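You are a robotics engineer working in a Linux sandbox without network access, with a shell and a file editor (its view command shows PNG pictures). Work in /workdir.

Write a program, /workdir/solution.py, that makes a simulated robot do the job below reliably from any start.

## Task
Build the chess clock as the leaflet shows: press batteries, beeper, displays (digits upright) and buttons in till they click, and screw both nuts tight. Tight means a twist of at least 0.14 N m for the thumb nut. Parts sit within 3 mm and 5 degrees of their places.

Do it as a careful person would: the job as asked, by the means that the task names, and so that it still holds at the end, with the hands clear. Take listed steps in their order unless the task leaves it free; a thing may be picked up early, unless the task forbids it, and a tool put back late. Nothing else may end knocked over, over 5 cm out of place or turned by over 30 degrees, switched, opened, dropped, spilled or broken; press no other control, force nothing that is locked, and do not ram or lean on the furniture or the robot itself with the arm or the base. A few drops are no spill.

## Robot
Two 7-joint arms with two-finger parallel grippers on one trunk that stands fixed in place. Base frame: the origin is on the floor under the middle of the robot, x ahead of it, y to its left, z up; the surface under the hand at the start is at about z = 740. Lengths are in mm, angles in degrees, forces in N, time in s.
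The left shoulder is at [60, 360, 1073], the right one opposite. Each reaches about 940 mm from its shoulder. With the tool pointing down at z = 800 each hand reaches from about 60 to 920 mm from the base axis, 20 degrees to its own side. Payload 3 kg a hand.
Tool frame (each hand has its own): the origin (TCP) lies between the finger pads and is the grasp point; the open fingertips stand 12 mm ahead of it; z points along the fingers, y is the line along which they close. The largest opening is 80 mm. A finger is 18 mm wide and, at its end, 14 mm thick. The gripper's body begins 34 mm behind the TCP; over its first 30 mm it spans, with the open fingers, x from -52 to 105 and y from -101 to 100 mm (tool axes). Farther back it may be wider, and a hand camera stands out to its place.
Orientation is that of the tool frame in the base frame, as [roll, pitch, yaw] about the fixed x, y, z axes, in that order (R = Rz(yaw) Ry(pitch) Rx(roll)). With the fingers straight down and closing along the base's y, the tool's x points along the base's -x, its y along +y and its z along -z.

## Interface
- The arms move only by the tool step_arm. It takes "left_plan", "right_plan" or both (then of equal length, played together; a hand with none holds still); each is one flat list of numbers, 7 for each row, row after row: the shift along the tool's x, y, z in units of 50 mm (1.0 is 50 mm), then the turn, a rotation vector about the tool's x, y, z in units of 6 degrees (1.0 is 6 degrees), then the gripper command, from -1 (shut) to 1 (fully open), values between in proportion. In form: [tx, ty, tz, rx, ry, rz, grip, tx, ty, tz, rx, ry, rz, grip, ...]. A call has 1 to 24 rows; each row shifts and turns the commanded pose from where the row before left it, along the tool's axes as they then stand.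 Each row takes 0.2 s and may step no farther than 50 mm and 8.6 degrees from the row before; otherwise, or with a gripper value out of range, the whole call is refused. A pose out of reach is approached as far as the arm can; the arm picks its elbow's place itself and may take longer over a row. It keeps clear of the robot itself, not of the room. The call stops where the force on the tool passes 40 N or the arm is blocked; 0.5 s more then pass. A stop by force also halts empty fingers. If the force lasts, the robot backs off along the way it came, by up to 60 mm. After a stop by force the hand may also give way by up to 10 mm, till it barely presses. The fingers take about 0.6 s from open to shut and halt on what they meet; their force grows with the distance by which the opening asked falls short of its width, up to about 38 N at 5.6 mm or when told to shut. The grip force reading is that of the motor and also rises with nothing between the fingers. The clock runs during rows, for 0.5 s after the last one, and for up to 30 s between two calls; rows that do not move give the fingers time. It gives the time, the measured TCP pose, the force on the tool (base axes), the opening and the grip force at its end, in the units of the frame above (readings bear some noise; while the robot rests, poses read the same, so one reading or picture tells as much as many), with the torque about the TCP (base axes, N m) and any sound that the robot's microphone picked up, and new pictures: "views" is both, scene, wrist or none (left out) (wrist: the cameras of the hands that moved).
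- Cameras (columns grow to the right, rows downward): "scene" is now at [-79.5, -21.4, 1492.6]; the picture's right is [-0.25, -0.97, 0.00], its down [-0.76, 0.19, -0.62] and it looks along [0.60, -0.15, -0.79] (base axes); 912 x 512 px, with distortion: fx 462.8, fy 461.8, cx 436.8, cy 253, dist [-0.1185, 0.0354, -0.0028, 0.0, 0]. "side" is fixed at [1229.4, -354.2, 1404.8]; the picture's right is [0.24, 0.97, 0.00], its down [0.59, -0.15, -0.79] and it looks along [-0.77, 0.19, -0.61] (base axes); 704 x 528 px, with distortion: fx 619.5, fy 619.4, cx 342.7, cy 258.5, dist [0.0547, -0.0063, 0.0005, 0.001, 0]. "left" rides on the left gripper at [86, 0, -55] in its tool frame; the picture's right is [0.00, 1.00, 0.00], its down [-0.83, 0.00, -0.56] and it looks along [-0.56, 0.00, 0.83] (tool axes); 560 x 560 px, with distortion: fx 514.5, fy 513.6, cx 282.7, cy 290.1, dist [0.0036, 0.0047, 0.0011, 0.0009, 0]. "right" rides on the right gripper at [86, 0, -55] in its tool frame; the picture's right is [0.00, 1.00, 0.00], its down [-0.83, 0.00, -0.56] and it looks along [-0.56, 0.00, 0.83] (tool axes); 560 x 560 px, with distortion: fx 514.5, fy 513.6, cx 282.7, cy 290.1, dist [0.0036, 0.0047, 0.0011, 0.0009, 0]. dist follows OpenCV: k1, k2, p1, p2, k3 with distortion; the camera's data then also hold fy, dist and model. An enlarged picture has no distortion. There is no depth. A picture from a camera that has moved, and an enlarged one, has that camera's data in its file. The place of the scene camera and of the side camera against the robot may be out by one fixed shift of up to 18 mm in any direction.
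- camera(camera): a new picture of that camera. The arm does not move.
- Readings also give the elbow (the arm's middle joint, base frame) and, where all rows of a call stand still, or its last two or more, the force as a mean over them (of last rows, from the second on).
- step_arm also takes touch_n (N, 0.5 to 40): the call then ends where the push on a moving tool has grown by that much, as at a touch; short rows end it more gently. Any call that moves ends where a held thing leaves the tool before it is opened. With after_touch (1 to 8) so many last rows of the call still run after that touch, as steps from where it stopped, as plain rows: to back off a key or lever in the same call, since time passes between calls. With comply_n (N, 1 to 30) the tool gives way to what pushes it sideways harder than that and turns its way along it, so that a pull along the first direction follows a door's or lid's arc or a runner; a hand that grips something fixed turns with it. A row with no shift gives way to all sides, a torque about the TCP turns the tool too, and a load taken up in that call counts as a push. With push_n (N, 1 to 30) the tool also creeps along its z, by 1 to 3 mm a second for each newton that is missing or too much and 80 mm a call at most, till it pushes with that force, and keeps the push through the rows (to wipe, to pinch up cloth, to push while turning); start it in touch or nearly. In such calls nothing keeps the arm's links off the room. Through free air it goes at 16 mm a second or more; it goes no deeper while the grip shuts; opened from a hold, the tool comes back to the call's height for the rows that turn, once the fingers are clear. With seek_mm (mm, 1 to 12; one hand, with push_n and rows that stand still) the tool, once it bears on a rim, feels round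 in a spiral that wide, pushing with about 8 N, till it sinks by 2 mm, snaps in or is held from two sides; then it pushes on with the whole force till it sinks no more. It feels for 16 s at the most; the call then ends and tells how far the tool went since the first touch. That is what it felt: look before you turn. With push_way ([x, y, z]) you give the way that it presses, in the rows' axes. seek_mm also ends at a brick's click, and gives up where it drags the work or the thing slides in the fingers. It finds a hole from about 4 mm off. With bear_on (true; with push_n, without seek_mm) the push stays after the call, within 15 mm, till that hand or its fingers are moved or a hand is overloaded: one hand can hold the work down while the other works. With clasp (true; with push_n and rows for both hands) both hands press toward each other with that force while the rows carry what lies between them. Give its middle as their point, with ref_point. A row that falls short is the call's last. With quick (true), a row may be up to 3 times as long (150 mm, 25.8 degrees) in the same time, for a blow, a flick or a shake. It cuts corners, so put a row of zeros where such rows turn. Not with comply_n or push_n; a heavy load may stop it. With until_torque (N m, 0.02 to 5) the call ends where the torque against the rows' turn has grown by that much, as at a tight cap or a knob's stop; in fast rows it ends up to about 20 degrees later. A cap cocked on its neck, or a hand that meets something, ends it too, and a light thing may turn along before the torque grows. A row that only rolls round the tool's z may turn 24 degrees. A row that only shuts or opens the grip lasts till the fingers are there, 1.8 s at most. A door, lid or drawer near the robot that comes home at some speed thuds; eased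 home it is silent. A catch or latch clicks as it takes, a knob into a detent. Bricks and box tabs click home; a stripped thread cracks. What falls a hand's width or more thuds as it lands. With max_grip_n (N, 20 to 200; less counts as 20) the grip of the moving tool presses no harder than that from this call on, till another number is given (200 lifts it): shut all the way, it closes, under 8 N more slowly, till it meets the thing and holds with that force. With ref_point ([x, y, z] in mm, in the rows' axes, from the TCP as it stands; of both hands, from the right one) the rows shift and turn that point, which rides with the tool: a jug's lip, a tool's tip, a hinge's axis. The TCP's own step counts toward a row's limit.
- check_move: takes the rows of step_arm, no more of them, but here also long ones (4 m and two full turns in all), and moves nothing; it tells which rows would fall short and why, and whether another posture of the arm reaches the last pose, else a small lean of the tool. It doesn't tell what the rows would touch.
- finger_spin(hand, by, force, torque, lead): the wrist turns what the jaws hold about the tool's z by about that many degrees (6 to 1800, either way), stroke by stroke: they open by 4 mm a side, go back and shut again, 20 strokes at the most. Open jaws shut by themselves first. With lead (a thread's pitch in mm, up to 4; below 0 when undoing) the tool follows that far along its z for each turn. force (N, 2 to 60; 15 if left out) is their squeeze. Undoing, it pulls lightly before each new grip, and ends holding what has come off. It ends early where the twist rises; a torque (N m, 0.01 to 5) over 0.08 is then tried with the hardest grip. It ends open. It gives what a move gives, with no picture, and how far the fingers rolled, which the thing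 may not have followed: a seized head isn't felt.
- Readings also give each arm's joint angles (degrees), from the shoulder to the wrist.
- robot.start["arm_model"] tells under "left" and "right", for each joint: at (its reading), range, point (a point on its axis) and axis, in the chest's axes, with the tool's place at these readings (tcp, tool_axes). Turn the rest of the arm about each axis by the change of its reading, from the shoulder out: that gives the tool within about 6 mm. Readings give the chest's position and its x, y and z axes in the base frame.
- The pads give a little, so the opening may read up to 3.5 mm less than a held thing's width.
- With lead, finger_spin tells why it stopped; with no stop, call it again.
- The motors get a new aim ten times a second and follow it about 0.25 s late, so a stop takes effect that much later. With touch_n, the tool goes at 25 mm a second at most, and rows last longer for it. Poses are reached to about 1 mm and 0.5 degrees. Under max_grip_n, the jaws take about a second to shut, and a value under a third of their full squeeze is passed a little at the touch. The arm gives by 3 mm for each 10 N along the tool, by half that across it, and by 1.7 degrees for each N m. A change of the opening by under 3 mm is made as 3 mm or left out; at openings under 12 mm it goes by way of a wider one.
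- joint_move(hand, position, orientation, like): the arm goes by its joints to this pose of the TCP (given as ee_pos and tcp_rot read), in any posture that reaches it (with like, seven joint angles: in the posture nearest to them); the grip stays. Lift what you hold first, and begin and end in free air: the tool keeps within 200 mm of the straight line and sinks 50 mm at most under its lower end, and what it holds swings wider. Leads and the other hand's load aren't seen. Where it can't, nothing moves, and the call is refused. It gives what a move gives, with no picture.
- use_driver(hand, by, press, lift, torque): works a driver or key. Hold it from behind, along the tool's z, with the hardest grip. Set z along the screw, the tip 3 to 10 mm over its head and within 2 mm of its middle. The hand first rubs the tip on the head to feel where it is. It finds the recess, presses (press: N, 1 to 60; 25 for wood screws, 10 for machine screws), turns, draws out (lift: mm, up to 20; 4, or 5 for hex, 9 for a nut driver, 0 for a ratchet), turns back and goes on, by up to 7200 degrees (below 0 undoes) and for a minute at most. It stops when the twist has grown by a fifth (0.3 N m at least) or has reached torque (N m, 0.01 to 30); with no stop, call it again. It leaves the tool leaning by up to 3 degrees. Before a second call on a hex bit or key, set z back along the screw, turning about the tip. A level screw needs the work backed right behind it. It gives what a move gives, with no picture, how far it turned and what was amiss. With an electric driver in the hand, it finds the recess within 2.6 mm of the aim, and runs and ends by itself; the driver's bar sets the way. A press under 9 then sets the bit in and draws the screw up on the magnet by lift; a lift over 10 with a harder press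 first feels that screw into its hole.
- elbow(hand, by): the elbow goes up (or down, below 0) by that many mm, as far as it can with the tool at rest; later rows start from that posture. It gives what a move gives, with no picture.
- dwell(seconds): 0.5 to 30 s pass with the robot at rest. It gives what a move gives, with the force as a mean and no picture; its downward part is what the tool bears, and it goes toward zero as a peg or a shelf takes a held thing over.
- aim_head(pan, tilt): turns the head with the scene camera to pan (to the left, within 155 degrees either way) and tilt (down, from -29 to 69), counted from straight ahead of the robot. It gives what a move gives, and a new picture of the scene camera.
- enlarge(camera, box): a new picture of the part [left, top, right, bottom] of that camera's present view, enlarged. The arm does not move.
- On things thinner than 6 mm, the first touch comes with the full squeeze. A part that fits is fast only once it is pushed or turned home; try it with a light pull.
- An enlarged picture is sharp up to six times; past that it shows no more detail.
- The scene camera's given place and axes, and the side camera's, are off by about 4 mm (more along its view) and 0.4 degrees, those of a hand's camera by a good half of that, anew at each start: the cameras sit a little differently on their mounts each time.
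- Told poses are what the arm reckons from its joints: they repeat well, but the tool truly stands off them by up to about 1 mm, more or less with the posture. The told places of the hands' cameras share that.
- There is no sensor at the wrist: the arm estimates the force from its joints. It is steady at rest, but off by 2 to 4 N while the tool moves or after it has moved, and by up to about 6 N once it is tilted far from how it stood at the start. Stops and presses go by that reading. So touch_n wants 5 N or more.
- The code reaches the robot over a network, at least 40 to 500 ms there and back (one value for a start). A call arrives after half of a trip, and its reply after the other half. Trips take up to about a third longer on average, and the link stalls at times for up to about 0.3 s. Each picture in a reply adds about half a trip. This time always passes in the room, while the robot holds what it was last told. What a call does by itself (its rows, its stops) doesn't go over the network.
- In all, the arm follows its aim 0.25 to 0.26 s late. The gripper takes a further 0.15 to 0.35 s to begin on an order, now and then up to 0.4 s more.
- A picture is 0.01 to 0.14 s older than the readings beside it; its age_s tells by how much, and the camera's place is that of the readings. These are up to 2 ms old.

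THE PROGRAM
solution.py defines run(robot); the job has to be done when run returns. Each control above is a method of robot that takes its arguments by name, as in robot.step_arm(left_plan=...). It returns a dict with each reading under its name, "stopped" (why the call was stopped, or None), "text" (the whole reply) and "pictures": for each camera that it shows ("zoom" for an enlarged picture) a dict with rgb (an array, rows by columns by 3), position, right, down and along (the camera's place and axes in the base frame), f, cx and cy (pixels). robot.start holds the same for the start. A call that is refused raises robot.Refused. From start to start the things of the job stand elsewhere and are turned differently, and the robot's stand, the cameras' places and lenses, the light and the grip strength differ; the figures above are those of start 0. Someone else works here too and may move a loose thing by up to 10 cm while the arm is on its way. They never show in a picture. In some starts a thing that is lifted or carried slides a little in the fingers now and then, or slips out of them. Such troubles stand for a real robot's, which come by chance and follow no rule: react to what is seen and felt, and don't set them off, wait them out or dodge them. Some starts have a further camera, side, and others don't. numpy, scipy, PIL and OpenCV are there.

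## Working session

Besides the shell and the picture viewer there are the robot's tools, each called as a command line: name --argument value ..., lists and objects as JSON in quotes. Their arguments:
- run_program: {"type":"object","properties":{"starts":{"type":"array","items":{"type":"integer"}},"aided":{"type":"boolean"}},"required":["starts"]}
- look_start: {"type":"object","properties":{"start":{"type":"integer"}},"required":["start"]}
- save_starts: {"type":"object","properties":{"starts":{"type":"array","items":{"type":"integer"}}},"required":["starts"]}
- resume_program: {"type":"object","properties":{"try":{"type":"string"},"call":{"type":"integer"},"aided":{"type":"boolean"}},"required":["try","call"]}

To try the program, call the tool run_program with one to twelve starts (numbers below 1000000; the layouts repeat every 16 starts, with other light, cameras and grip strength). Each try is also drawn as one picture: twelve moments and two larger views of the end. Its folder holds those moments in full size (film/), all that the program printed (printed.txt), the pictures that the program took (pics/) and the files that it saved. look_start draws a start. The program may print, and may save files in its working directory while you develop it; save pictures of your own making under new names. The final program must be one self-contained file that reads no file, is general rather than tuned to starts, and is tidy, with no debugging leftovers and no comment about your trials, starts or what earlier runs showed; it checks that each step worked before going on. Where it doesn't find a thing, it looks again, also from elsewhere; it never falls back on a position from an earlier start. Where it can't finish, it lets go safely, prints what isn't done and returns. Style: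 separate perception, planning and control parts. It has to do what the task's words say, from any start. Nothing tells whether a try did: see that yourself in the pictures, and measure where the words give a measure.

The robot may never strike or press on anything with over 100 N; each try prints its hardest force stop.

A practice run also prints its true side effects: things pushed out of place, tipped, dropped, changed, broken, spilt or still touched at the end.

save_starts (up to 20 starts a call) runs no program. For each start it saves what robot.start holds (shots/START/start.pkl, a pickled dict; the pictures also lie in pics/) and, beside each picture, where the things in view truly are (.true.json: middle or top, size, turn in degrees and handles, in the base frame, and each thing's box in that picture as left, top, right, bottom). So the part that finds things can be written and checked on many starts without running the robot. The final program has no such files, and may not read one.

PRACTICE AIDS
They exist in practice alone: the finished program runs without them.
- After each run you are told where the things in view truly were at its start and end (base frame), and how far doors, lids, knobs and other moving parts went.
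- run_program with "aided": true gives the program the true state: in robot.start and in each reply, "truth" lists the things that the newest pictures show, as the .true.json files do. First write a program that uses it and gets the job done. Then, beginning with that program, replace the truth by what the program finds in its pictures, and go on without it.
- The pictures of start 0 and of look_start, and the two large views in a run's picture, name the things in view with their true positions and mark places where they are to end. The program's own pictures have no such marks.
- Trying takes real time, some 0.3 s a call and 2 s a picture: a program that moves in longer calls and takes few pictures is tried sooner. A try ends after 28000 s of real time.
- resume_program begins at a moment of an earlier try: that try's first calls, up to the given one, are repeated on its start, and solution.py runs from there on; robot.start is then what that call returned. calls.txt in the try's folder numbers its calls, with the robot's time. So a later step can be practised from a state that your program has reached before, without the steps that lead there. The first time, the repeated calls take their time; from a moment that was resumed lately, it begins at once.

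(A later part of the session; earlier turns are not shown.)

```bash
cd /workdir; cat src/54_planner.py
```

```text
FAR_APART = 12.0


def gap_between(one, other):
    """The distance between two (shape, pose) pairs, up to FAR_APART; below zero where they overlap."""
    gap = FAR_APART
    for (shape, pose), (solid, solid_pose) in ((one, other), (other, one)):
        points = (solid_pose.inverse() @ pose)(shape.probes)
        low, high = solid.bounds
        points = points[((points > low - gap) & (points < high + gap)).all(1)]
        if len(points):
            gap = min(gap, solid.distance(points).min())
    return gap


def crowding(gap):
    return np.inf if gap < 0.4 else max(12 / (gap + 0.6) - 1, 0)


def viewing_pose(arm, point, yaw, lean, distance):
    """The tool pose that puts the point in the middle of the hand camera's picture."""
    axes = tool_axes(yaw, lean)
    return Pose(np.asarray(point, float) - axes @ arm.mount([0, 0, distance]), axes)


class Choice:
    """An option of the planner, with its cost."""

    def __init__(self, cost, **details):
        self.cost = cost
        vars(self).update(details)


def cheapest(choices):
    return min((choice for choice in choices if choice and choice.cost < np.inf),
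               key=lambda choice: choice.cost, default=None)


class Planner:
    """Chooses grasps and poses by clearance and reach; it holds for the world as it now is."""

    DETOUR = 20.0                           # the cost of having to set a part down on the way

    def __init__(self, world, arms, lenient=False):
        self.world, self.arms, self.lenient = world, arms, lenient
        self.placements = {}

    def other(self, arm):
        return next(other for other in self.arms if other is not arm)

    def nearest_arm(self, point):
        return min(self.arms, key=lambda arm: np.linalg.norm(point - arm.kinematics.shoulder))

    def slots_in_reach(self):
        places = self.world.clock.pose([slot.pose.p for slot in SLOTS])
        return all(np.linalg.norm((place - self.nearest_arm(place).kinematics.shoulder)[:2]) < 765 for place in places)

    def crowding_of(self, body, skipped=()):
        """The cost of a (shape, pose) pair's nearness to the table and to what lies on it."""
        shape, pose = body
        points = pose(shape.probes)
        if points[:, 2].min() < TABLE_Z + 0.6:
            return np.inf
        cost, low, high = 0.0, points.min(0) - 30, points.max(0) + 30
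        for thing in self.world.others(*skipped):
            outline = thing.outline
            if (outline.max(0) > low).all() and (outline.min(0) < high).all():
                doubt = 0.0 if self.lenient and thing.kind is not LEAFLET else thing.doubt
                gap = gap_between(body, (thing.kind.shape, thing.pose.lifted(-doubt)))
                cost += crowding(gap if gap == FAR_APART else gap - doubt)
        return min(cost, 60.0) if self.lenient else cost

    def reach(self, arm, tool):
        """The cost of an arm's posture, and of its being far over on the other arm's side."""
        return arm.kinematics.effort(tool) + max(-arm.side * tool.p[1] - 150, 0) / 20

    def stance(self, arm, tool, opening, skipped=()):
        """The cost of having the hand at that pose."""
        cost = self.crowding_of((hand_shape(opening), tool), skipped)
        return cost + self.reach(arm, tool) if cost < np.inf else cost

    def hazard(self, start, end):
        """The cost of carrying a part over the clock or along the table's edge, where a fall would do most harm."""
        points = np.linspace(start, end, 16)
        in_clock = (np.abs(self.world.clock.pose.inverse()(points)) < CASE.shape.bounds[1] + 15)[:, :2].all(1)
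        over_edge = [cv2.pointPolygonTest(self.world.outline, point[:2], True) < 50 for point in points]
        risky = in_clock | over_edge
        return risky.mean() * np.linalg.norm((end - start)[:2]) / 30 + risky[-1]

    def repetition(self, arm, thing, tool):
        """The cost of trying what has failed before."""
        return sum(5 + 3 * (pick.arm is arm) + 6 * (np.linalg.norm(tool.offset_from(pick.tool)) < 20)
                   for pick in self.world.mishaps_at(thing))

    def placement(self, arm, load, slot):
        """The best pose in the case's frame in which the arm can put its load into the slot."""
        key = arm.name, slot.name, tuple(np.round(np.r_[load.pose.p, load.pose.R.ravel()], 2) + 0.0)
        if key not in self.placements:
            clock, options = self.world.clock, []
            for pose in slot.variants:
                tool = load.tool_for(pose)
                if angle_between(tool.R[:, 2], -Z_AXIS) < (4 if slot.kind is NUT else 30):
                    cost = crowding(gap_between((hand_shape(load.width + 3), tool), (clock.kind.shape, Pose())))
                    if cost < np.inf:
                        cost += self.stance(arm, clock.pose @ tool, load.width + 3, [clock, load.thing])
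                    options.append(Choice(cost, pose=pose))
            self.placements[key] = cheapest(options)
        return self.placements[key]

    def taking(self, giver, load):
        """The grasp by which the other hand can take a part from its top, in a posture that its wrist allows."""
        top, options = load.pose.R[:, 2], []
        if load.kind not in TURNABLE or top[0] > 0.3 or top[2] < -0.3:
            return None
        for grasp in GRASPS[load.kind]:
            tool = load.pose @ grasp.pose
            crosswise = not load.kind.round and giver.side * tool.R[1, 0] < -0.99
            if grasp.pose.R[2, 2] < -0.999 and (tool.R[1, 1] < -0.99 or crosswise):
                gap = gap_between((hand_shape(load.width), Pose()), (hand_shape(grasp.width + 8 * crosswise), tool))
                options.append(Choice(grasp.cost + crowding(gap - 0.5), grasp=grasp, tool=tool))
        return cheapest(options)

    def meeting(self, giver):
        """Where the giver is to hold out its load."""
        taking = self.taking(giver, giver.load)
        lean = -angle_between(taking.tool.R[:, 2], Z_AXIS) / 2
        options = []
        for x, y, height in itertools.product((560, 500, 620), (0, -120, 120), (130, 170)):
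            tool = Pose([x, y, TABLE_Z + height], tool_axes(-90 * giver.side, lean))
            tool = tool.lifted(max(TABLE_Z + 100 - wrist_bottom(tool), 0))
            options.append(Choice(height / 40 + abs(y) / 120 + self.hazard(giver.aim.p, tool.p)
                                  + self.stance(giver, tool, 30)
                                  + self.stance(self.other(giver), tool @ taking.tool, 30)
                                  + self.stance(self.other(giver), (tool @ taking.tool).advanced(-80), 30), tool=tool))
        return cheapest(options)

    def onward(self, arm, load, slot):
        """The cost of getting a load from the hand into the slot."""
        direct = self.placement(arm, load, slot)
        if direct:
            return min(direct.cost, self.DETOUR)
        taking = self.taking(arm, load)
        if taking:
            taken = Load(load.thing, taking.grasp.pose.inverse(), taking.grasp.width)
            placement = self.placement(self.other(arm), taken, slot)
            return min(taking.cost + (placement.cost if placement else np.inf), self.DETOUR)
        return self.DETOUR + 5

    def pick(self, thing, slot=None, arms=None):
        """The best arm, grasp and opening for a thing that is bound for the slot, if for any."""
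        best = None
        pose = thing.kind.rolled(thing.pose)
        for grasp in sorted(GRASPS[thing.kind], key=lambda grasp: grasp.cost):
            if best and grasp.cost + 2 > best.cost:
                break
            tool = pose @ grasp.pose
            if angle_between(tool.R[:, 2], -Z_AXIS) > 36:
                continue
            opened = cheapest(Choice(extra + self.crowding_of((hand_shape(grasp.width + spare), tool), [thing]),
                                     opening=grasp.width + spare) for spare, extra in ((8, 0), (4.5, 2)))
            for arm in (arms or self.arms) if opened else ():
                cost = grasp.cost + opened.cost + self.reach(arm, tool) + self.repetition(arm, thing, tool)
                if cost < (best.cost if best else np.inf):
                    load = Load(thing, grasp.pose.inverse(), grasp.width)
                    cost += self.onward(arm, load, slot) if slot else 0
                    option = Choice(cost, thing=thing, arm=arm, grasp=grasp, tool=tool, opening=opened.opening)
                    best = cheapest([best, option])
        return best

    def without(self, thing):
        """A planner for the world as it would be without that thing."""
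        cleared = copy.copy(self.world)
        cleared.things = self.world.others(thing)
        return Planner(cleared, self.arms)

    def blocker(self, thing):
        """The loose part that alone keeps the fingers from a thing, if it can itself be picked up."""
        near = [other for other in self.world.others(thing) if other.distance(thing.centre)[0] < 120]
        for other in () if self.pick(thing) else near:
            if other.kind in PARTS and self.without(other).pick(thing) and self.pick(other):
                return other
        return None

    def upright_at(self, point, opening, yaw, arms=None):
        """The handiest arm and pose, with the fingers down and square to the yaw, at a point."""
        poses = [Pose(point, tool_axes(yaw + quarter)) for quarter in range(0, 360, 90)]
        return cheapest(Choice(self.stance(arm, pose, opening) + np.linalg.norm(pose.offset_from(arm.aim)) / 60,
                               arm=arm, pose=pose) for arm in arms or self.arms for pose in poses)

    def vantage(self, point):
        """An arm and a pose from which its camera looks as steeply as may be down at a point."""
        options = []
        for arm, yaw, lean in itertools.product(self.arms, (0, -90, 90), (34, 20, 5)):
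            pose = viewing_pose(arm, point, heading(point - arm.kinematics.shoulder) + yaw, lean, 320)
            options.append(Choice(self.stance(arm, pose, 80) - lean / 4, arm=arm, pose=pose))
        return cheapest(options)

    def way_out(self, arm, thing):
        """A shift that takes a thing from its neighbours and towards the arm, if possible to where a grasp fits."""
        def gap(shift):
            body = thing.kind.shape, thing.pose.shifted(shift).lifted(3)
            return min(gap_between(body, other.screen) for other in self.world.others(thing))

        options, present = [], gap(np.zeros(3))
        for length, angle in itertools.product((14, 28), range(0, 360, 30)):
            shift = length * level(self.world.clock.pose.yaw + angle)
            gaps = [gap(share * shift) for share in (0.3, 0.65, 1)]
            reach = np.linalg.norm(thing.centre + shift - arm.kinematics.shoulder)
            if min(gaps) > min(present, 1.5) - 0.5:
                options.append(Choice(reach / 20 - gaps[-1], shift=shift))
        shifts = [option.shift for option in sorted(options, key=lambda option: option.cost)[:6]]
        for shift in shifts:
            if self.without(thing).pick(Thing(thing.kind, thing.pose.shifted(shift), thing.doubt)):
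                return shift
        return shifts[0] if shifts else np.zeros(3)

    def extent(self, arm, pose):
        """Points on the hand and its load, with the tool at that pose."""
        points = pose(hand_shape(80).probes)
        if arm.load:
            points = np.vstack([points, (pose @ arm.load.pose)(arm.load.kind.shape.probes)])
        return points

    def overhead(self, arm, pose):
        """The pose, raised over all that lies about and drawn back from the leaflet."""
        skyline = max((thing.outline[:, 2].max() for thing in self.world.things if thing.kind is not LEAFLET),
                      default=TABLE_Z + 150)
        lowest = min(self.extent(arm, pose)[:, 2].min(), wrist_bottom(pose))
        pose = pose.lifted(max(max(skyline, TABLE_Z + 50) + 20 - lowest, 0))
        for leaflet in self.world.of_kind(LEAFLET):
            normal = leaflet.pose.R[:, 2]
            ahead = (pose.p - leaflet.pose.p) @ normal
            pose = pose.shifted(unit(normal * [1, 1, 0]) * max(125 - ahead, 0) / np.linalg.norm(normal[:2]))
        return pose

    def leeway_below(self, arm, pose):
        """How far the tool may sink from that pose, with the hand and its load still clear of what is under them."""
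        points = self.extent(arm, pose)
        gaps = [points[:, 2] - TABLE_Z - 22, [wrist_bottom(pose) - TABLE_Z - 58]]
        for thing in self.world.things:
            if thing.kind is LEAFLET:
                gaps.append((thing.pose.inverse()(points)[:, 2] - 25) / thing.pose.R[2, 2])
            else:
                low, high = thing.outline.min(0), thing.outline.max(0)
                over = ((points > low - 25) & (points < high + 25))[:, :2].all(1)
                gaps.append(points[over, 2] - high[2])
        return max(np.concatenate(gaps).min() - 12, 0)

    def skimming(self, arm, way):
        """The same way, but as low as is safe, and no lower than the hand is now."""
        poses = subdivided(way, 20, 8)
        heights = [max(pose.p[2] - self.leeway_below(arm, pose), arm.aim.p[2]) for pose in poses]
        return [pose.lifted(max(heights[max(index - 1, 0):index + 2]) - pose.p[2]) for index, pose in enumerate(poses)]

    def route(self, arm, goal, joints):
        """Poses that lead over everything to the goal, turning the way that the joints allow.

        A small part is carried low, as it would bounce and roll far if it fell from a height.
        """
        start, end = self.overhead(arm, arm.aim), self.overhead(arm, goal)
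        change = joints - arm.joints
        count = int(np.abs(change).max() / 30) + 1
        between = [Pose(start.towards(end, share).p, arm.kinematics.chain(arm.joints + change * share)[2].R)
                   for share in np.arange(1, count) / count]
        way = [arm.aim.lifted(start.p[2] - arm.aim.p[2]), start, *(self.overhead(arm, pose) for pose in between),
               end, goal.lifted(end.p[2] - goal.p[2])]
        return [*(self.skimming(arm, way) if arm.load and not arm.load.kind.large else way), goal]

    def lookout(self, arm, tool, backs):
        """A free pose at one of these distances back from the tool's; near the trunk it leans in from farther out."""
        across = level(heading(tool.p - arm.kinematics.shoulder) + 90)
        poses = (Pose(tool.p, turn(lean * across) @ tool.R).advanced(-back) for lean in (0, 12, 24) for back in backs)
        return next((pose for pose in poses if self.stance(arm, pose, 40) < 25), None)

    def both_sides(self, arm, pose):
        """Free poses to either side of this one, for pictures that give depth."""
        sides = [pose.shifted(pose.R[:, 1] * shift) for shift in (50, -50)]
        return [side if self.stance(arm, side, 80) < 25 else pose for side in sides]

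    def clock_lookout(self, arm, tool, point):
        """A pose near the tool's from which the camera sees much of the clock past the load."""
        clock, options = self.world.clock, []
        points = clock.pose(clock.kind.shape.points[::3])
        weights = np.exp(-np.linalg.norm(points - point, axis=1) / 80)
        for back, x, y in itertools.product((90, 130), (0, -45, -90), (0, -60, 60, -100, 100)):
            pose = (tool @ Pose([x, y, 0])).lifted(back)
            seen = weights @ arm.preview(pose).shows(points) / weights.sum()
            cost = np.linalg.norm(pose.p - tool.p) / 60 - 10 * seen + self.hazard(arm.aim.p, pose.p)
            options.append(Choice(cost, pose=pose))
        for option in sorted(options, key=lambda option: option.cost):
            if self.stance(arm, option.pose, 40) < 25:
                return option.pose
        return None


class FloorPlan:
    """The table from above, as a grid, for finding room on it."""

    PITCH, ORIGIN, SIZE = 5.0, np.array([300.0, -750.0]), (130, 300)
    ELBOW_ROOM = 30                         # to be kept free of parts round the case

    def __init__(self, world, arms):
        self.world = world
        self.places = self.ORIGIN + self.PITCH * np.stack(np.indices(self.SIZE), -1)
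        self.shoulders = {arm.name: arm.kinematics.shoulder[:2] for arm in arms}

    def covered(self, outlines):
        mask = np.zeros(self.SIZE, np.uint8)
        for outline in outlines:
            cells = np.round((outline[:, :2] - self.ORIGIN) / self.PITCH).astype(np.int32)
            cv2.fillConvexPoly(mask, cv2.convexHull(np.ascontiguousarray(cells[:, ::-1])), 1)
        return mask

    def room(self, outlines, footprint):
        """For each place, the gap that a footprint there leaves to the outlines and the table's edge."""
        free = self.covered([self.world.outline]) & (1 - self.covered(outlines))
        distance = cv2.distanceTransform(free, cv2.DIST_L2, 5) * self.PITCH
        kernel = self.covered([footprint[:, :2] + self.ORIGIN + 22 * self.PITCH])[:45, :45]
        kernel[22, 22] = 1
        return cv2.erode(distance, kernel)

    def stretch(self, names, points):
        """For each place, how far points that go with it lie beyond the easy reach of these arms."""
        spans = [np.linalg.norm(self.places + point[:2] - self.shoulders[name], axis=-1)
                 for name in names for point in points]
        return np.max([np.maximum(span - 745, 400 - span) for span in spans], axis=0).clip(0)

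    def best_places(self, costs, poses, count):
        """The cheapest few poses, given a map of costs for each pose about the origin."""
        costs = np.array(costs)[:, ::2, ::2]
        order = np.unravel_index(np.argsort(costs, axis=None)[:count], costs.shape)
        return [poses[index].shifted([*self.places[2 * row, 2 * column], TABLE_Z])
                for index, row, column in zip(*order) if costs[index, row, column] < np.inf]

    def spots(self, arm, thing, rest, kept_free=()):
        """Good poses in which the arm might set a thing down, the best first."""
        outlines = [other.outline for other in self.world.others(thing)] + list(kept_free)
        middle, poses, costs = np.zeros((1, 3)), [], []
        remoteness = (self.stretch([arm.name], middle) + self.stretch(self.shoulders, middle) / 30
                      + np.linalg.norm(self.places - thing.pose.p[:2], axis=-1) / 100)
        for yaw in range(0, 360, 30):
            poses.append(flat_pose([0, 0, 0], yaw) @ rest)
            room = self.room(outlines, poses[-1](thing.kind.shape.corners))
            cost = np.where(room < 10, np.inf, np.maximum(40 - room, 0))
            costs.append(cost + remoteness + abs(wrap(yaw - 90, 180)) / 20)
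        return self.best_places(costs, poses, 400)

    def site(self):
        """Where the case had best stand: within reach of both arms, with little to clear away."""
        clock = self.world.clock
        small = [thing for thing in self.world.of_kind(*PARTS) if thing.kind.span < 100]
        fixed = [thing.outline for thing in self.world.others(clock, *small)]
        poses, costs = [], []
        for change in range(-90, 91, 15):
            poses.append(flat_pose([0, 0, 0], clock.pose.yaw + change))
            footprint = poses[-1](CASE.shape.corners)
            room = self.room(fixed, footprint)
            cost = np.where(room < 10, np.inf, np.maximum(20 - room, 0)) + abs(change) / 15
            cost += self.stretch(self.shoulders, poses[-1]([slot.pose.p for slot in SLOTS]))
            cost += np.linalg.norm(self.places - clock.pose.p[:2], axis=-1) / 50
            costs.append(cost + sum(8 * (self.room([thing.outline], footprint) < self.ELBOW_ROOM) for thing in small))
        return self.best_places(costs, poses, 1)
```

```bash
cd /workdir; cat src/62_inspector.py src/70_job.py src/52_grasps.py
```

```text
class Inspector:
    """Takes the cameras to where they are needed and keeps the world up to date."""

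    HEAD_AIM = {"pan": -6, "tilt": 47}
    WORK_AREA = np.array(list(itertools.product((330, 1000), (-740, 620), [TABLE_Z])))
    STANCES = [(0, 25, 300), (0, 0, 200), (-75, 0, 220), (75, 0, 220), (-40, 20, 220), (40, 20, 220), (0, 38, 200)]

    def __init__(self, crew):
        self.crew, self.link, self.world = crew, crew.link, crew.world
        self.head_correction = Pose()

    def head_views(self):
        """A wide picture of the scene camera, and a close one of the table made of enlarged parts."""
        self.crew.park(*self.crew.arms)
        wide = View(self.link.call("aim_head", **self.HEAD_AIM)["pictures"]["scene"], self.head_correction)
        pixels = wide.project(self.WORK_AREA).clip(0, wide.size)
        low, high, size = pixels.min(0), pixels.max(0), np.round(wide.size * 0.28)
        starts = [np.linspace(a, b - step, int((b - a) / (step - 12)) + 1) for a, b, step in zip(low, high, size)]
        corners = np.round(list(itertools.product(*starts)))
        boxes = np.c_[corners, corners + size].astype(int).tolist()
        tiles = [self.link.call("enlarge", camera="scene", box=box)["pictures"]["zoom"] for box in boxes]
        return wide, View(stitched(tiles), self.head_correction, wide.palette)

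    def survey(self):
        """Finds everything anew; returns the scene camera's views."""
        views = self.head_views()
        self.world.survey(*views)
        self.search(self.world.clock.kind)
        return views

    def search(self, kind):
        """Goes over the table with the hand cameras till a thing of that kind is known."""
        points = [np.array([x, y, TABLE_Z]) for y in (0, 220, 440, -220, -440) for x in (480, 740)]
        if self.world.clock.pose:
            points.insert(0, self.world.clock.centre)
        while not self.world.of_kind(kind):
            if not points:
                raise Setback(f"no {kind.name} is to be seen")
            vantage = self.crew.planner().vantage(points.pop(0))
            if vantage:
                vantage.arm.opening = 80
                self.crew.travel(vantage.arm, vantage.pose, leeway=np.inf)
                self.world.discover(vantage.arm.photograph())

    def begin(self):
        """Finds everything, and with it the errors of the scene camera and of one hand's camera."""
        world = self.world
        wide, close = self.survey()
        seen = world.clock.pose
        self.calibrate_hand(self.crew.planner().nearest_arm(seen.p))
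        shift = world.clock.pose.p - seen.p
        close.camera = close.camera.shifted(shift)
        targets = [(CASE.shape, world.clock.pose, [0.2, 0.2, 0.2, 0.05, 0.05, 0.05])]
        targets += [(thing.kind.shape, thing.pose.shifted(shift), [10, 10, 0.3, 0.1, 0.1, 3])
                    for thing in world.of_kind(COVER, *TRAYS)]
        correction, _ = calibrate([close], targets, 12)
        if np.linalg.norm(correction.p) > 35:
            raise Setback("the cameras do not agree on where the case is")
        self.head_correction = correction
        for view in (wide, close):
            view.camera = view.told @ correction
        world.survey(wide, close)

    def calibrate_hand(self, arm):
        """Finds the hand camera's error from pictures of the case from many sides."""
        clock, views = self.world.clock, []
        for yaw, lean, distance in self.STANCES:
            outward = clock.centre - arm.kinematics.shoulder
            pose = viewing_pose(arm, clock.centre, heading(outward) + yaw, lean, distance)
            poses = (pose.shifted(-back * level(heading(outward))) for back in (0, 30, 60))
            pose = next((pose for pose in poses if self.crew.planner().stance(arm, pose, 80) < 12), None)
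            if pose:
                self.crew.travel(arm, pose, leeway=np.inf)
                views.append(arm.photograph())
                if len(views) == 1:
                    self.resight(views[0], clock, 40)
        if len(views) < 3:
            raise Setback(f"the {arm.name} hand cannot get a good look at the case")
        target = clock.kind.shape, grounded(CASE, clock.pose), [10, 10, 0.05, 0.03, 0.03, 10]
        correction, (pose,) = calibrate(views, [target], 3)
        if min(edge_support([view], clock.kind.shape, pose) for view in views) < 0.3:
            raise Setback("the pictures of the case do not agree")
        arm.correction, arm.calibrated, clock.pose, clock.doubt = correction, True, pose, 0.5

    def resight(self, view, thing, reach):
        sighting = self.world.sight(view, thing, reach)
        if sighting is None:
            raise Setback(f"the {thing.kind.name} is not where it was")
        thing.pose = sighting.pose

    def pictures(self, arm, poses, points, margin):
        views = []
        for pose in poses:
            arm.move(pose, leeway=np.inf)
            views.append(arm.photograph(points, margin))
        return views

    def confirm(self, views, kind, pose, failure, least=0.2):
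        if edge_support(views, kind.shape, pose) < least:
            raise Setback(f"the {kind.name} {failure}")
        return pose

    def look_over(self, arm, thing):
        """Finds a thing and its neighbours anew from some way off, and measures it from two sides."""
        world = self.world
        view = arm.photograph(thing.outline, 70)
        self.resight(view, thing, 12 + 0.05 * thing.kind.span)
        for other in world.others(thing, *world.of_kind(LEAFLET)):
            if other.distance(thing.centre)[0] < 70 and view.shows(other.pose(other.kind.shape.points)).mean() > 0.25:
                sighting = world.sight(view, other, 0)
                if sighting:
                    other.pose, other.doubt = sighting.pose, 0.5
        world.discover(view)
        views = self.pictures(arm, self.crew.planner().both_sides(arm, arm.aim), thing.outline, 10)
        thing.pose = self.confirm(views, thing.kind, world.measured(views, thing), "is not where it was")
        thing.doubt = 0.5

    def look_closely(self, arm, thing):
        """Measures a thing once more, from just above it."""
        views = [arm.photograph(thing.outline, 8)]
        pose = refine(views, thing.kind.shape, thing.pose, [1, 1, 0.25, 0.2, 0.2, 1])
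        thing.pose = self.confirm(views, thing.kind, pose, "is not where it was")

    def check_load(self, arm):
        """Measures how a thing sits in the fingers; tells whether it has slid."""
        load = arm.load
        view = arm.photograph((arm.pose @ load.pose)(load.kind.shape.corners), 8)
        view.camera, view.screens = arm.mount, arm.screens(Pose())[:1]
        pose, slid = held_pose(view, load.kind, load.gripped)
        self.confirm([view], load.kind, pose, "does not sit in the fingers as it did", 0.2 if load.kind.large else 0.4)
        load.pose = load.kind.rolled(pose, Z_AXIS)
        if slid:
            load.gripped = load.pose
        return slid

    def look_across(self, taker, giver):
        """The pose of the giver's load as the taker's camera sees it, which also reads a display's face."""
        load, believed = giver.load, giver.pose @ giver.load.pose
        sides = [taker.aim.shifted(taker.aim.R[:, 1] * shift) for shift in (35, -35, 0)]
        views = [view.screened(giver.screens(giver.pose)[:1])
                 for view in self.pictures(taker, sides, believed(load.kind.shape.corners), 10)]
        pose = refine(views, load.kind.shape, believed, [1.5, 1.5, 1.5, 0.7, 0.7, 0.7])
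        if load.kind is DISPLAY and right_way_round(views, DISPLAY, pose).R[:, 0] @ pose.R[:, 0] < 0:
            load.gripped, load.pose, pose = (turned @ DISPLAY.twin for turned in (load.gripped, load.pose, pose))
        return self.confirm(views, load.kind, pose, f"does not show in the {giver.name} hand")

    def find_clock(self, arm, earlier=()):
        """Measures the clock in a new picture and the earlier ones; returns them all."""
        clock = self.world.clock
        views = [*earlier, arm.photograph(clock.outline, 15)]
        clock.pose = self.confirm(views, clock.kind, self.world.tracked(views), "is not where it was")
        return views

    def check_seat(self, slot):
        """Looks whether a part that was let go of sits in its place; if it seems not to, from other sides too."""
        clock = self.world.clock
        for skew in (0, 40, 80):
            arm = self.crew.bring_over(clock.pose(slot.top + 85 * Z_AXIS), 80, 0, skew)
            views = self.pictures(arm, self.crew.planner().both_sides(arm, arm.aim), clock.outline, 15)
            clock.pose = self.confirm(views, clock.kind, self.world.tracked(views), "is not where it was")
            if self.world.sits(views, slot):
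                return True
        return False


# ======================================================================================
# The job
# ======================================================================================


class Job:
    """The leaflet's steps in their order, each tried again after a setback."""

    ATTEMPTS = 12

    def __init__(self, robot):
        self.crew = Crew(Link(robot))
        self.world = self.crew.world
        self.inspector = Inspector(self.crew)
        self.handler = Handler(self.crew, self.inspector)
        self.fitter = Fitter(self.crew, self.inspector, self.handler)

    def steps(self):
        """The name and action of each step, and whether the later ones depend on it."""
        yield "find the parts", self.inspector.begin, True
        yield "bring the case within reach", self.bring_case_near, True
        yield "check the hands' cameras", self.calibrate_hands, True
        for slot in SLOTS:
            yield f"put the {slot.name} in", functools.partial(self.install, slot), True
            if slot.kind is NUT:
                yield f"tighten the {slot.name}", functools.partial(self.fitter.tighten, slot), False

    def calibrate_hands(self):
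        for arm in self.crew.arms:
            if not arm.calibrated:
                self.inspector.calibrate_hand(arm)

    def clear_away(self, things, pose):
        """Takes things to where they are not in the way of the case at that pose."""
        for thing in things:
            self.handler.put_aside(self.handler.pick_up([thing]), [pose(CASE.shape.corners * [1.3, 1.5, 1])])

    def bring_case_near(self):
        if self.crew.planner().slots_in_reach():
            return
        clock, sites = self.world.clock, FloorPlan(self.world, self.crew.arms).site()
        if not sites:
            raise Setback("there is no room for the case nearer by")
        self.clear_away(self.world.parts_within(sites[0], FloorPlan.ELBOW_ROOM), sites[0])
        self.handler.set_down(self.handler.pick_up([clock]), sites)
        self.inspector.survey()
        if not self.crew.planner().slots_in_reach():
            raise Setback("the case is still too far off")

    def candidates(self, kind):
        """The things of a kind to choose from; those that keep failing are searched for anew."""
        world = self.world
        if all(len(world.mishaps_at(thing)) > 1 for thing in world.of_kind(kind)):
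            world.things = world.others(*world.of_kind(kind))
            self.inspector.search(kind)
        strays = world.parts_within(world.clock.pose, -3)
        self.clear_away([thing for thing in strays if thing.kind is not kind], world.clock.pose)
        return [thing for thing in strays if thing.kind is kind] or world.of_kind(kind)

    def fetch(self, slot):
        """Gets a part into a hand that can put it into the slot; returns that arm."""
        for _ in range(4):
            arm = next((arm for arm in self.crew.arms if arm.load), None)
            arm = arm or self.handler.pick_up(self.candidates(slot.kind), slot)
            planner = self.crew.planner()
            if not planner.placement(arm, arm.load, slot) and planner.taking(arm, arm.load):
                arm = self.handler.hand_over(arm)
            if planner.placement(arm, arm.load, slot):
                return arm
            self.handler.put_aside(arm)
        raise Setback(f"the {slot.name} cannot be brought to the clock")

    def install(self, slot):
        if slot not in self.world.seated:
            self.fitter.insert(self.fetch(slot), slot)
        self.fitter.settle(slot)

    def recover(self, kept=None):
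        """Sees what the hands still hold; unless that is of the kept kind, puts it down and looks round."""
        arms = self.crew.arms
        self.crew.link.call("dwell", seconds=1)
        for arm in arms:
            arm.aim = arm.pose
            if arm.load and arm.width < arm.load.width - 4:
                arm.load = None
        if all(arm.load for arm in arms):
            self.handler.release(arms[0], 8)
        for arm in arms:
            if arm.load and arm.load.kind is not kept:
                self.handler.put_aside(arm)
        if not any(arm.load for arm in arms):
            self.inspector.survey()

    def persist(self, action):
        """Tells whether the action has worked out in one of its attempts."""
        wanted = next((slot.kind for slot in SLOTS if slot not in self.world.seated), None)
        for attempt in range(self.ATTEMPTS):
            try:
                if attempt:
                    self.recover(wanted if attempt % 2 else None)
                action()
                return True
            except (Setback, ValueError, IndexError, cv2.error) as setback:
                print(f"Setback: {setback}.")
        return False

    def withdraw(self):
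        """Puts down what the hands hold and takes them clear."""
        if any(arm.load for arm in self.crew.arms):
            self.recover()
        self.crew.park(*self.crew.arms)

    def run(self):
        undone, going = [], True
        for name, action, needed in self.steps():
            if not (going and self.persist(action)):
                undone.append(name)
                going = going and not needed
        if not self.persist(self.withdraw):
            undone.append("take the hands clear")
        print("Not done: " + "; ".join(undone) + "." if undone else "The chess clock is built.")


def run(robot):
    Job(robot).run()
class Grasp:
    """The tool's pose in a part's frame, the part's width between the pads, and a cost."""

    def __init__(self, pose, width, cost=0.0):
        self.pose, self.width, self.cost = pose, width, cost


def pinches(site, inward, across, width, depths, cost=0.0):
    """Grasps that close along across, with the fingertips at each depth inward of the site."""
    grasps = []
    for (rank, depth), lean, sign in itertools.product(enumerate(depths), (0, -12, 12, -24, 24), (1, -1)):
        axes = np.c_[np.cross(sign * across, inward), sign * across, inward] @ turn([0, lean, 0])
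        reach = (depth - 9 * abs(np.sin(np.radians(lean)))) / np.cos(np.radians(lean))
        if reach > 2:
            pose = Pose(site, axes).advanced(reach - FINGERTIP)
            grasps.append(Grasp(pose, width, cost + 1.5 * rank + abs(lean) / 6))
    return grasps


def from_above(x, y, z, across, width, depths, cost=0.0):
    return pinches([x, y, z], -Z_AXIS, across, width, depths, cost)


def from_end(z, inward, width, depths):
    """Along a round part's axis."""
    return [grasp for angle in range(0, 180, 15)
            for grasp in pinches([0, 0, z], inward * Z_AXIS, level(angle), width, depths)]


def from_side(z, width, depths, cost=0.0):
    """On the flanks of a round part that lies with its x down."""
    return pinches([0, 0, z], X_AXIS, Y_AXIS, width, depths, cost)


def slantwise(sites, width):
    """On the flanks of a round part, from any slant: for one that has fallen into a tight corner."""
    return [grasp for z, roll in itertools.product(sites, (0, -12, 12, -24, 24))
            for grasp in pinches([0, 0, z], level(roll), level(roll + 90), width, [4, 7, 2.2], 30 + abs(roll) / 6)]


def by_ends(z, length, depths):
    """On the two ends of a round part that lies with its x down."""
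    return [grasp for y in (0, -2, 2, -4, 4)
            for grasp in pinches([0, y, z], X_AXIS, Z_AXIS, length, depths, 2 + abs(y) / 2)]


def display_grasps():
    """From the front; and, for one that has fallen over, from the back and from either edge."""
    grasps = from_above(0, 0, 14, X_AXIS, 58, [10, 7]) + pinches([0, 0, 0], Z_AXIS, X_AXIS, 58, [9], 2)
    grasps += from_above(0, 0, 14, Y_AXIS, 24, [6.2, 10])
    for side in (-1, 1):
        grasps += from_above(side * 12, 0, 14, Y_AXIS, 24, [6.2, 10], 4)
        grasps += pinches([side * 15, 0, 0], Z_AXIS, Y_AXIS, 24, [10, 7])
        grasps += pinches([0, side * 12, 3], -side * Y_AXIS, X_AXIS, 58, [14])
        grasps += pinches([0, side * 12, 7], -side * Y_AXIS, Z_AXIS, 14, [10])
    return grasps


def rocker_grasps():
    """Beside the axle; best with the axle on the camera's side of the fingers."""
    grasps = [grasp for x in (-20, 20) for depth, cost in ((7, 0), (4.5, 10))
              for grasp in from_above(x, 0, 5, Y_AXIS, 10, [depth], cost)]
    return [Grasp(grasp.pose, grasp.width, grasp.cost + 8 * (grasp.pose.inverse().p[0] < 0)) for grasp in grasps]


def plunger_grasps():
    """By either end; and, for one that has fallen over, by the stem, the head's flanks or its faces."""
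    return [*from_end(37, -1, 22, [11]), *from_end(0, 1, 8, [14]), *from_side(12, 8, [4, 2.5]),
            *from_side(31, 22, [6, 3], 8), *pinches([-11, 0, 31], X_AXIS, Z_AXIS, 12, [6], 12), *slantwise([31], 22)]


GRASPS = {
    CASE: [*from_above(0, -48.5, 26, Y_AXIS, 3, [13]),
           *(grasp for side in (-1, 1) for grasp in from_above(side * 35, 48.5, 26, Y_AXIS, 3, [13], 4)),
           *(grasp for side in (-1, 1) for grasp in from_above(side * 83.5, 30, 26, X_AXIS, 3, [13], 8))],
    BEEPER: [*from_end(15, -1, 16, [9.5, 7.5]), *from_end(0, 1, 16, [6]), *from_side(-2.5, 16, [6]),
             *by_ends(7.5, 15, [5.5, 3]), *slantwise((0, 7.5, 15), 16)],
    BATTERY: [*(grasp for z in (0, -10, 10) for grasp in from_side(z, 14.5, [4, 5.5, 2.5], abs(z) / 3)),
              *by_ends(0, 50, [5.5, 3]), *slantwise(range(-21, 22, 7), 14.5)],
    BOARD: from_above(0, 12, 14, X_AXIS, 16, [8]) + from_above(0, 12, 14, Y_AXIS, 24, [9], 0.5),
    DISPLAY: display_grasps(),
    BUTTON: [*from_end(22, -1, 13, [7.3]), *from_end(0, 1, 13, [10]), *from_side(2.5, 13, [5, 3]),
             *from_side(11, 13, [5, 3], 1), *by_ends(11, 22, [5.5, 3]), *slantwise((1, 11, 20), 13)],
    ROCKER: rocker_grasps(),
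    COVER: [*(grasp for x in (0, -25, 25) for grasp in from_above(x, 34, 28, Y_AXIS, 24, [11], abs(x) / 10)),
            *from_above(0, -2, 15, X_AXIS, 23.6, [11], 2)],
    NUT: [*from_end(14, -1, 19.8, [7.5, 5, 4]), *from_end(0, 1, 19.8, [7.5]), *from_side(-1.5, 19.8, [6]),
          *from_side(9, 19.8, [6], 1), *by_ends(7, 14, [6]), *slantwise((4, 9, 14), 19.8)],
    WHITE_PLUNGER: plunger_grasps(),
    BLACK_PLUNGER: plunger_grasps(),
}
TURNABLE = (BEEPER, DISPLAY, BUTTON, NUT, WHITE_PLUNGER, BLACK_PLUNGER)      # by passing from hand to hand


class Load:
    """A thing between the pads, with its pose in the tool frame as it was gripped and as last seen."""

    def __init__(self, thing, pose, width):
        self.thing, self.kind, self.width = thing, thing.kind, width
        self.gripped = self.pose = thing.kind.rolled(pose, Z_AXIS)

    def tool_for(self, pose):
        """The tool's pose that puts the thing at that pose."""
        return pose @ self.pose.inverse()
```

```bash
cd /workdir; cat src/36_world.py src/26_kinds.py
```

```text
class Thing:
    """Something on the table; doubt is how far (mm) its pose may be out."""

    def __init__(self, kind, pose, doubt=2.0):
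        self.kind, self.pose, self.doubt = kind, pose, doubt

    @property
    def centre(self):
        return self.pose(self.kind.middle)

    @property
    def outline(self):
        return self.pose(self.kind.shape.corners)

    @property
    def screen(self):
        return self.kind.shape, self.pose

    def distance(self, points):
        return self.kind.shape.distance(self.pose.inverse()(np.atleast_2d(points)))

    def heights(self, points):
        """How far over the table its top is at each point's place; zero beside it."""
        inverse, down = self.pose.inverse(), -self.pose.R[2:]
        drops = [self.kind.shape.entries(inverse([x, y, TABLE_Z + 100]), down).min() for x, y, _ in points]
        return np.maximum(100 - np.array(drops), 0)


class World:
    """What is known of the table: its outline, the things on it and how far the clock is built."""

    LEAST_SCORE = 0.5

    def __init__(self, hands):
        self.hands = hands
        self.outline = None
        self.things = []
        self.clock = Thing(CASE, None)      # its kind grows with each part that goes in
        self.seated = {}                    # slot: the part's pose in the case's frame
        self.mishaps = []                   # the picks that have failed

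    def of_kind(self, *kinds):
        return [thing for thing in self.things if thing.kind in kinds]

    def others(self, *skipped):
        return [thing for thing in self.things if thing not in skipped]

    def unseen(self, kind):
        """How many things of a kind are neither known on the table, nor held, nor in the clock."""
        held = {hand.load.thing for hand in self.hands if hand.load}
        return kind.count - sum(known.kind is kind for known in [*self.things, *held, *self.seated])

    def mishaps_at(self, thing):
        return [pick for pick in self.mishaps
                if pick.thing.kind is thing.kind and np.linalg.norm(pick.thing.centre - thing.centre) < 10]

    def parts_within(self, pose, margin):
        """The loose parts that reach into the case's outline at that pose, widened by the margin."""
        def intrudes(thing):
            points = pose.inverse()(thing.pose(thing.kind.shape.probes))
            return (np.abs(points[:, :2]) < CASE.shape.bounds[1][:2] + margin).all(1).any()

        return list(filter(intrudes, self.of_kind(*PARTS)))

    def assembly(self, slots, shape):
        """The shape with the parts of these slots added, in the case's frame."""
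        for slot in slots:
            shape.include(slot.kind.shape, self.seated[slot])
        return shape

    def seat(self, slot, pose):
        """Takes a part into the clock's shape, or with no pose out of it again."""
        self.seated[slot] = pose
        if pose is None:
            del self.seated[slot]
        self.clock.kind = Kind("clock", self.assembly(self.seated, case_shape())) if self.seated else CASE

    def floors(self, view, pixel, skipped=None):
        """The heights of the table, trays and large parts on which a thing at this pixel may lie."""
        levels = np.arange(0.0, 60.0, 4.0)
        points = np.array([view.at_height(pixel, TABLE_Z + height + 10) for height in levels])
        trays, parts = np.zeros((2, len(levels)))
        for thing in self.others(skipped):
            if thing.kind in TRAYS:
                trays = np.maximum(trays, np.minimum(thing.heights(points), TRAY_HEIGHT))
            elif thing.kind.large and thing.kind is not LEAFLET:
                parts = np.maximum(parts, thing.heights(points))
        raised = parts[(parts > 0) & (np.abs(parts - levels) < 4)]
        return TABLE_Z + np.unique(np.r_[trays[:4], raised].round())

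    def plausible(self, view, kind, sighting):
        """Whether there is a sighting, and not one of a small part inside or behind a large one."""
        if sighting is None or kind.large:
            return sighting is not None
        screens = [thing.screen for thing in self.things if thing.kind.large]
        return view.screened(screens).hidden(sighting.pose(kind.shape.points)).mean() < 0.85

    def find_table(self, view):
        colours = ColourMap(view, 3.0)
        blue = (colours.shares[..., COLOURS.index("table")] > 0.5).astype(np.uint8)
        _, labels, stats, _ = cv2.connectedComponentsWithStats(
            cv2.morphologyEx(blue, cv2.MORPH_OPEN, np.ones((3, 3), np.uint8)))
        points = view.at_height(colours.pixels[labels == 1 + stats[1:, 4].argmax()], TABLE_Z)
        self.outline = cv2.convexHull(points[:, :2].astype(np.float32))[:, 0]

    def table_map(self, view, pitch, known=()):
        """A colour map of the table alone, without the view's screens and the known things."""
        colours = ColourMap(view, pitch)
        points = view.at_height(colours.pixels, TABLE_Z + 5)
        for a, b in zip(self.outline, np.roll(self.outline, -1, axis=0)):
            colours.open &= (points[..., :2] - a) @ [a[1] - b[1], b[0] - a[0]] >= 0
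        for shape, pose in view.screens:
            colours.strike(shape, pose, margin=5)
        for thing in known:
            strike_thing(colours, thing)
        return colours

    def find_leaflet(self, view):
        """The leaflet, in a list; as its colour says little, a fit is made at every turn."""
        poses = rest_poses(LEAFLET, LEAFLET.rests[0])
        sightings = [settled(view, LEAFLET, pose)
                     for pixel, _ in self.table_map(view, 3.0).blobs(LEAFLET.shape.colour, 12000)
                     for _, pose in stencil_matches(view, LEAFLET, pixel, TABLE_Z, 220, poses)]
        return [Thing(LEAFLET, found.pose, 8.0) for found in best_of(sightings, 1, self.LEAST_SCORE)]

    def sightings(self, colours, kind, colour):
        """The best sightings of a kind at each patch of that colour, but for the parts that are in the clock."""
        view, least_area = colours.view, 0.06 * kind.span ** 2 / (1 + 2 * (kind is ROCKER))
        built_in = [table_behind(view, self.clock.pose(pose(kind.middle)))
                    for slot, pose in self.seated.items() if slot.kind is kind]
        for pixel, size in colours.blobs(colour, least_area):
            reach = max(0.3 * kind.span, min(size / 2, kind.span) - 0.2 * kind.span)
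            for floor in self.floors(view, pixel):
                found = best_near(view, kind, pixel, floor, reach)
                if self.plausible(view, kind, found) and all(np.linalg.norm(found.spot - at) > 8 for at in built_in):
                    yield found

    def find(self, colours, kind):
        """Adds the unseen things of a kind that show in what the colour map leaves open."""
        for colour in kind.colours:
            sightings = self.sightings(colours, kind, colour) if self.unseen(kind) > 0 else ()
            for found in best_of(sightings, self.unseen(kind), self.LEAST_SCORE - 0.1 * kind.large):
                thing = self.clock if kind is self.clock.kind else Thing(kind, found.pose)
                thing.pose, thing.doubt = found.pose, 2.0
                self.things.append(thing)
                strike_thing(colours, thing)

    def survey(self, wide, close):
        """Finds everything anew in a wide and a close picture of the whole table."""
        self.find_table(wide)
        self.things = self.find_leaflet(wide) or self.of_kind(LEAFLET)
        colours = self.table_map(close, 1.3, self.things)
        for kind in [*TRAYS, self.clock.kind]:
            self.find(colours, kind)
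        if self.clock.pose and self.unseen(self.clock.kind) > 0:
            self.things.append(self.clock)  # hidden for now, as under a part that fell on it
        for kind in PARTS:
            self.find(colours, kind)

    def discover(self, view):
        """Adds the things that have been unseen so far and show in this view."""
        kinds = [kind for kind in (self.clock.kind, *PARTS) if self.unseen(kind) > 0]
        colours = self.table_map(view, 1.3, self.things) if kinds else None
        for kind in kinds:
            self.find(colours, kind)

    def sight(self, view, thing, reach):
        """The thing's best sighting near where it is believed to be, if that is good enough."""
        pixel = view.project(thing.centre)
        rivals = [settled(view, thing.kind, thing.pose)]
        if reach:
            rivals += [best_near(view, thing.kind, pixel, floor, reach) for floor in self.floors(view, pixel, thing)]
        rivals = [rival for rival in rivals if self.plausible(view, thing.kind, rival)]
        return next(iter(best_of(rivals, 1, self.LEAST_SCORE - 0.1)), None)

    def measured(self, views, thing):
        """A thing's pose from several views: flat on its floor, unless they speak against it."""
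        kind, shape = thing.kind, thing.kind.shape
        rough = fit(views, shape, thing.pose, [8, 8, 8, ASKEW, ASKEW, 10], stages_for(kind))
        free = best_refined(views, shape, [thing.pose, rough], [2, 2, 2, 1 + kind.sway, 1 + kind.sway, 3])
        free = right_way_round(views, kind, free)
        flat = refine(views, shape, grounded(kind, free), [1.5, 1.5, 0.4, 0.05, 0.05, 2])
        return flat if edge_support(views, shape, flat) > 0.93 * edge_support(views, shape, free) else free

    def tracked(self, views):
        """The clock's pose, which may have been pushed or turned a little since it was last seen."""
        kind, pose, spread = self.clock.kind, self.clock.pose, [2, 2, 0.4, 0.05, 0.05, 2]
        rough = fit(views, kind.shape, pose, resting_spread(kind, kind.sway), stages_for(kind))
        pose = best_refined(views, kind.shape, [grounded(CASE, pose), grounded(CASE, rough)], spread)
        if edge_support(views, kind.shape, pose) < 0.45:
            found = best_near(views[0], kind, views[0].project(self.clock.centre), TABLE_Z, 50)
            if found:
                return best_refined(views, kind.shape, [pose, grounded(CASE, found.pose)], spread)
        return pose

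    def sits(self, views, slot):
        """Whether the part that counts as seated is in its place, or in its guides just over it."""
        shape, place = slot.kind.shape, self.clock.pose @ self.seated[slot]
        rest = self.assembly([other for other in self.seated if other is not slot], case_shape())
        views = [view.screened([(rest, self.clock.pose)]) for view in views]
        guesses = [place.lifted(share * slot.catch) for share in (0, 0.5, 1)]
        pose = best_refined(views, shape, guesses, [1, 1, 1.5, 1.5, 1.5, 1])
        offset = pose.offset_from(place)
        shown = edge_support(views, shape, pose) > 0.3
        if slot.kind.round:
            shown = shown or np.mean([colour_support(view, slot.kind, pose) for view in views]) > 0.55
        square = slot.kind.round or np.linalg.norm(offset[3:]) < 4.5
        return shown and square and np.linalg.norm(offset[:2]) < 2.8 and offset[2] < slot.catch

    def guided_frame(self, views, base):
        """The case's frame, shifted by as much as the part of that kind sits off its place."""
        if base is CASE:
            return self.clock.pose
        guides = self.assembly([slot for slot in self.seated if base in (slot.kind, slot.base)], Shape("red", 2.0))
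        views = [view.screened([(CASE.shape, self.clock.pose)]) for view in views]
        return refine(views, guides, self.clock.pose, [0.6, 0.6, 0.3, 0.1, 0.1, 0.4])


def grounded(kind, pose):
    """The nearest pose in which a thing lies flat on the table or on a tray."""
    upward, height = kind.rolled(pose).R[2], pose.p[2] - TABLE_Z
    rest = min(kind.rests, key=lambda rest: angle_between(rest.R[2], upward) + abs(rest.p[2] - height) / 10)
    floor = TABLE_Z + TRAY_HEIGHT * (height - rest.p[2] > TRAY_HEIGHT / 2)
    axis = 2 if 1 < rest.tilt < 179 else 0
    return flat_pose([*pose.p[:2], floor], heading(pose.R[:, axis]) - heading(rest.R[:, axis])) @ rest


def best_refined(views, shape, guesses, spread):
    poses = [refine(views, shape, guess, spread) for guess in guesses]
    return max(poses, key=lambda pose: edge_support(views, shape, pose))


def right_way_round(views, kind, pose):
    """Of a pose and its twin, the one that the thing's marks speak for."""
    def evidence(pose):
        if kind is BUTTON:
            return groove_depth(views, pose)
        return np.mean([mark_support(view, kind.shape, pose) for view in views])

    if kind.twin is None:
        return pose
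    rivals = [refine(views, kind.shape, rival, [1, 1, 1, 1, 1, 2]) for rival in (pose, pose @ kind.twin)]
    return max(rivals, key=evidence)


def groove_depth(views, pose):
    """How much darker than its surroundings the line is where a button's groove should be."""
    depths = []
    for view in views:
        facing = heading(pose.inverse()(view.camera.p))
        band = [[6.5 * level(facing + angle) + (GROOVE_Z + z) * Z_AXIS for angle in range(-40, 41, 8)]
                for z in np.arange(-2.5, 2.55, 0.1)]
        profile = tints(sample(view.smooth, view.project(pose(band))))[..., 2].mean(1)
        depths.append(((profile[:-12] + profile[12:]) / 2 - profile[6:-6]).max())
    return float(np.mean(depths))


def held_pose(view, kind, gripped):
    """A thing's pose in the fingers, from a view in the tool frame, and whether it has slid there."""
    shape, pivot = kind.shape, Pose([0, 0, FINGERTIP / 2])
    enough = 0.6 * len(Edges(view, shape, gripped)) + 1

    def support(pose):
        return edge_support([view], shape, pose) * min(len(Edges(view, shape, pose)) / enough, 1)

    sagged = [gripped.lifted(sag) for sag in (-4, 0, 4)]
    twisted = [pivot @ Pose([x, 0, z], turn([0, angle, 0])) @ pivot.inverse() @ gripped
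               for x, z, angle in itertools.product((-6, 0, 6), (-6, 0, 6), range(-48, 49, 16))]
    pose = firm = refine([view], shape, gripped, [0.8, 0.4, 0.4, 0.3, 0.8, 0.3])
    for guesses in (sagged, twisted):
        slid = max((refine([view], shape, guess, [2.5, 0.4, 2.5, 0.3, 5, 0.3]) for guess in guesses), key=support)
        if support(slid) > 1.15 * support(pose) + 0.03:
            pose = slid
        if kind.large or support(pose) > 0.55:
            break
    return pose, pose is not firm


def strike_thing(colours, thing):
    if thing.kind is LEAFLET:
        colours.strike(*thing.screen, margin=6)
    else:
        colours.strike(*thing.screen, bearing=thing.kind.large)


def best_of(sightings, count, least):
    """The best so many of the sightings that are good enough and lie apart."""
    kept = []
    for sighting in sorted(sightings, key=lambda sighting: -sighting.score):
        apart = all(np.linalg.norm(sighting.spot - other.spot) > 11 for other in kept)
        if sighting.score >= least and apart:
            kept.append(sighting)
    return kept[:count]


TABLE_Z = 740.0
TRAY_HEIGHT = 8.0


class Kind:
    """A sort of thing: its shape, how many there are, and how it comes to rest."""

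    def __init__(self, name, shape, count=1, rests=None, round_=False, sway=0.2, twin=None, face=None,
                 yaws=range(0, 360, 12), apart=150):
        self.name, self.shape, self.count = name, shape, count
        self.round = round_                 # the same at every turn about its z
        self.sway = sway                    # how far it may be tilted on a tray's ridges
        self.twin = twin                    # the turn after which it looks nearly the same
        self.colours = [colour for colour in (face, shape.colour) if colour]
        self.yaws = yaws                    # the turns at which it is looked for
        self.apart = apart                  # how far apart the turns lie between which only its edges decide
        self.rests = rests or [Pose()]      # on a level surface at z = 0; the first is the usual
        low, high = shape.bounds
        self.middle, self.span = (low + high) / 2, float(np.linalg.norm(high - low))
        self.large = self.span > 150

    def rolled(self, pose, down=-Z_AXIS):
        """The same pose; a round thing has its x down in it where it lies, and along x where it stands."""
        if not self.round:
            return pose
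        towards = down if abs(pose.R[:, 2] @ down) < 0.7 else X_AXIS
        return Pose(pose.p, pose.R @ turn([0, 0, heading(towards @ pose.R)]))


def on_side(height, tip=90.0):
    """A round thing that lies with its origin at that height."""
    return Pose([0, 0, height], turn([0, tip, 0]))


def upside_down(height):
    return on_side(height, 180)


CASE = Kind("case", case_shape())
COVER = Kind("cover", cover_shape(), sway=1.0)
BOARD = Kind("board", board_shape(), sway=8.0)
ROCKER = Kind("rocker bar", rocker_shape(), rests=[Pose([0, 0, 12]), Pose([0, 0, 5])], sway=0.5, apart=360)
ON_EDGE = [Pose([0, 0, 12], turn([roll, 0, 0])) for roll in (-90, 90)]
DISPLAY = Kind("display", display_shape(), 2, [Pose(), upside_down(14), *ON_EDGE], sway=8.0,
               twin=flat_pose([0, 0, 0], 180), face="glass")
BATTERY = Kind("battery", battery_shape(), 2, [on_side(7.25)], True, 6.0, apart=360)
NUT = Kind("nut", nut_shape(), 2, [Pose(), on_side(9.85), upside_down(14)], True)
BUTTON = Kind("button", button_shape(), 4, [on_side(6.5), Pose(), upside_down(22)], True, 1.0, upside_down(22))
PLUNGER_RESTS = [Pose(), on_side(3.8, 74), on_side(11), upside_down(37)]
WHITE_PLUNGER = Kind("white plunger", plunger_shape("white"), 1, PLUNGER_RESTS, True, apart=20)
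BLACK_PLUNGER = Kind("black plunger", plunger_shape("black"), 1, PLUNGER_RESTS, True, apart=20)
BEEPER = Kind("beeper", beeper_shape(), 1, [Pose(), on_side(8), upside_down(15)], True, twin=upside_down(15))
FACING_THE_WORKER = range(-132, -47, 6)
SQUARE_TRAY = Kind("square tray", square_tray_shape(), yaws=FACING_THE_WORKER)
LONG_TRAY = Kind("long tray", long_tray_shape(), yaws=FACING_THE_WORKER)
LEAFLET = Kind("leaflet", leaflet_shape(), rests=[Pose([0, 0, 3], turn([60, 0, 0]))], yaws=FACING_THE_WORKER)

TRAYS = [SQUARE_TRAY, LONG_TRAY]
PARTS = [COVER, BOARD, ROCKER, DISPLAY, BATTERY, NUT, WHITE_PLUNGER, BUTTON, BLACK_PLUNGER, BEEPER]
```

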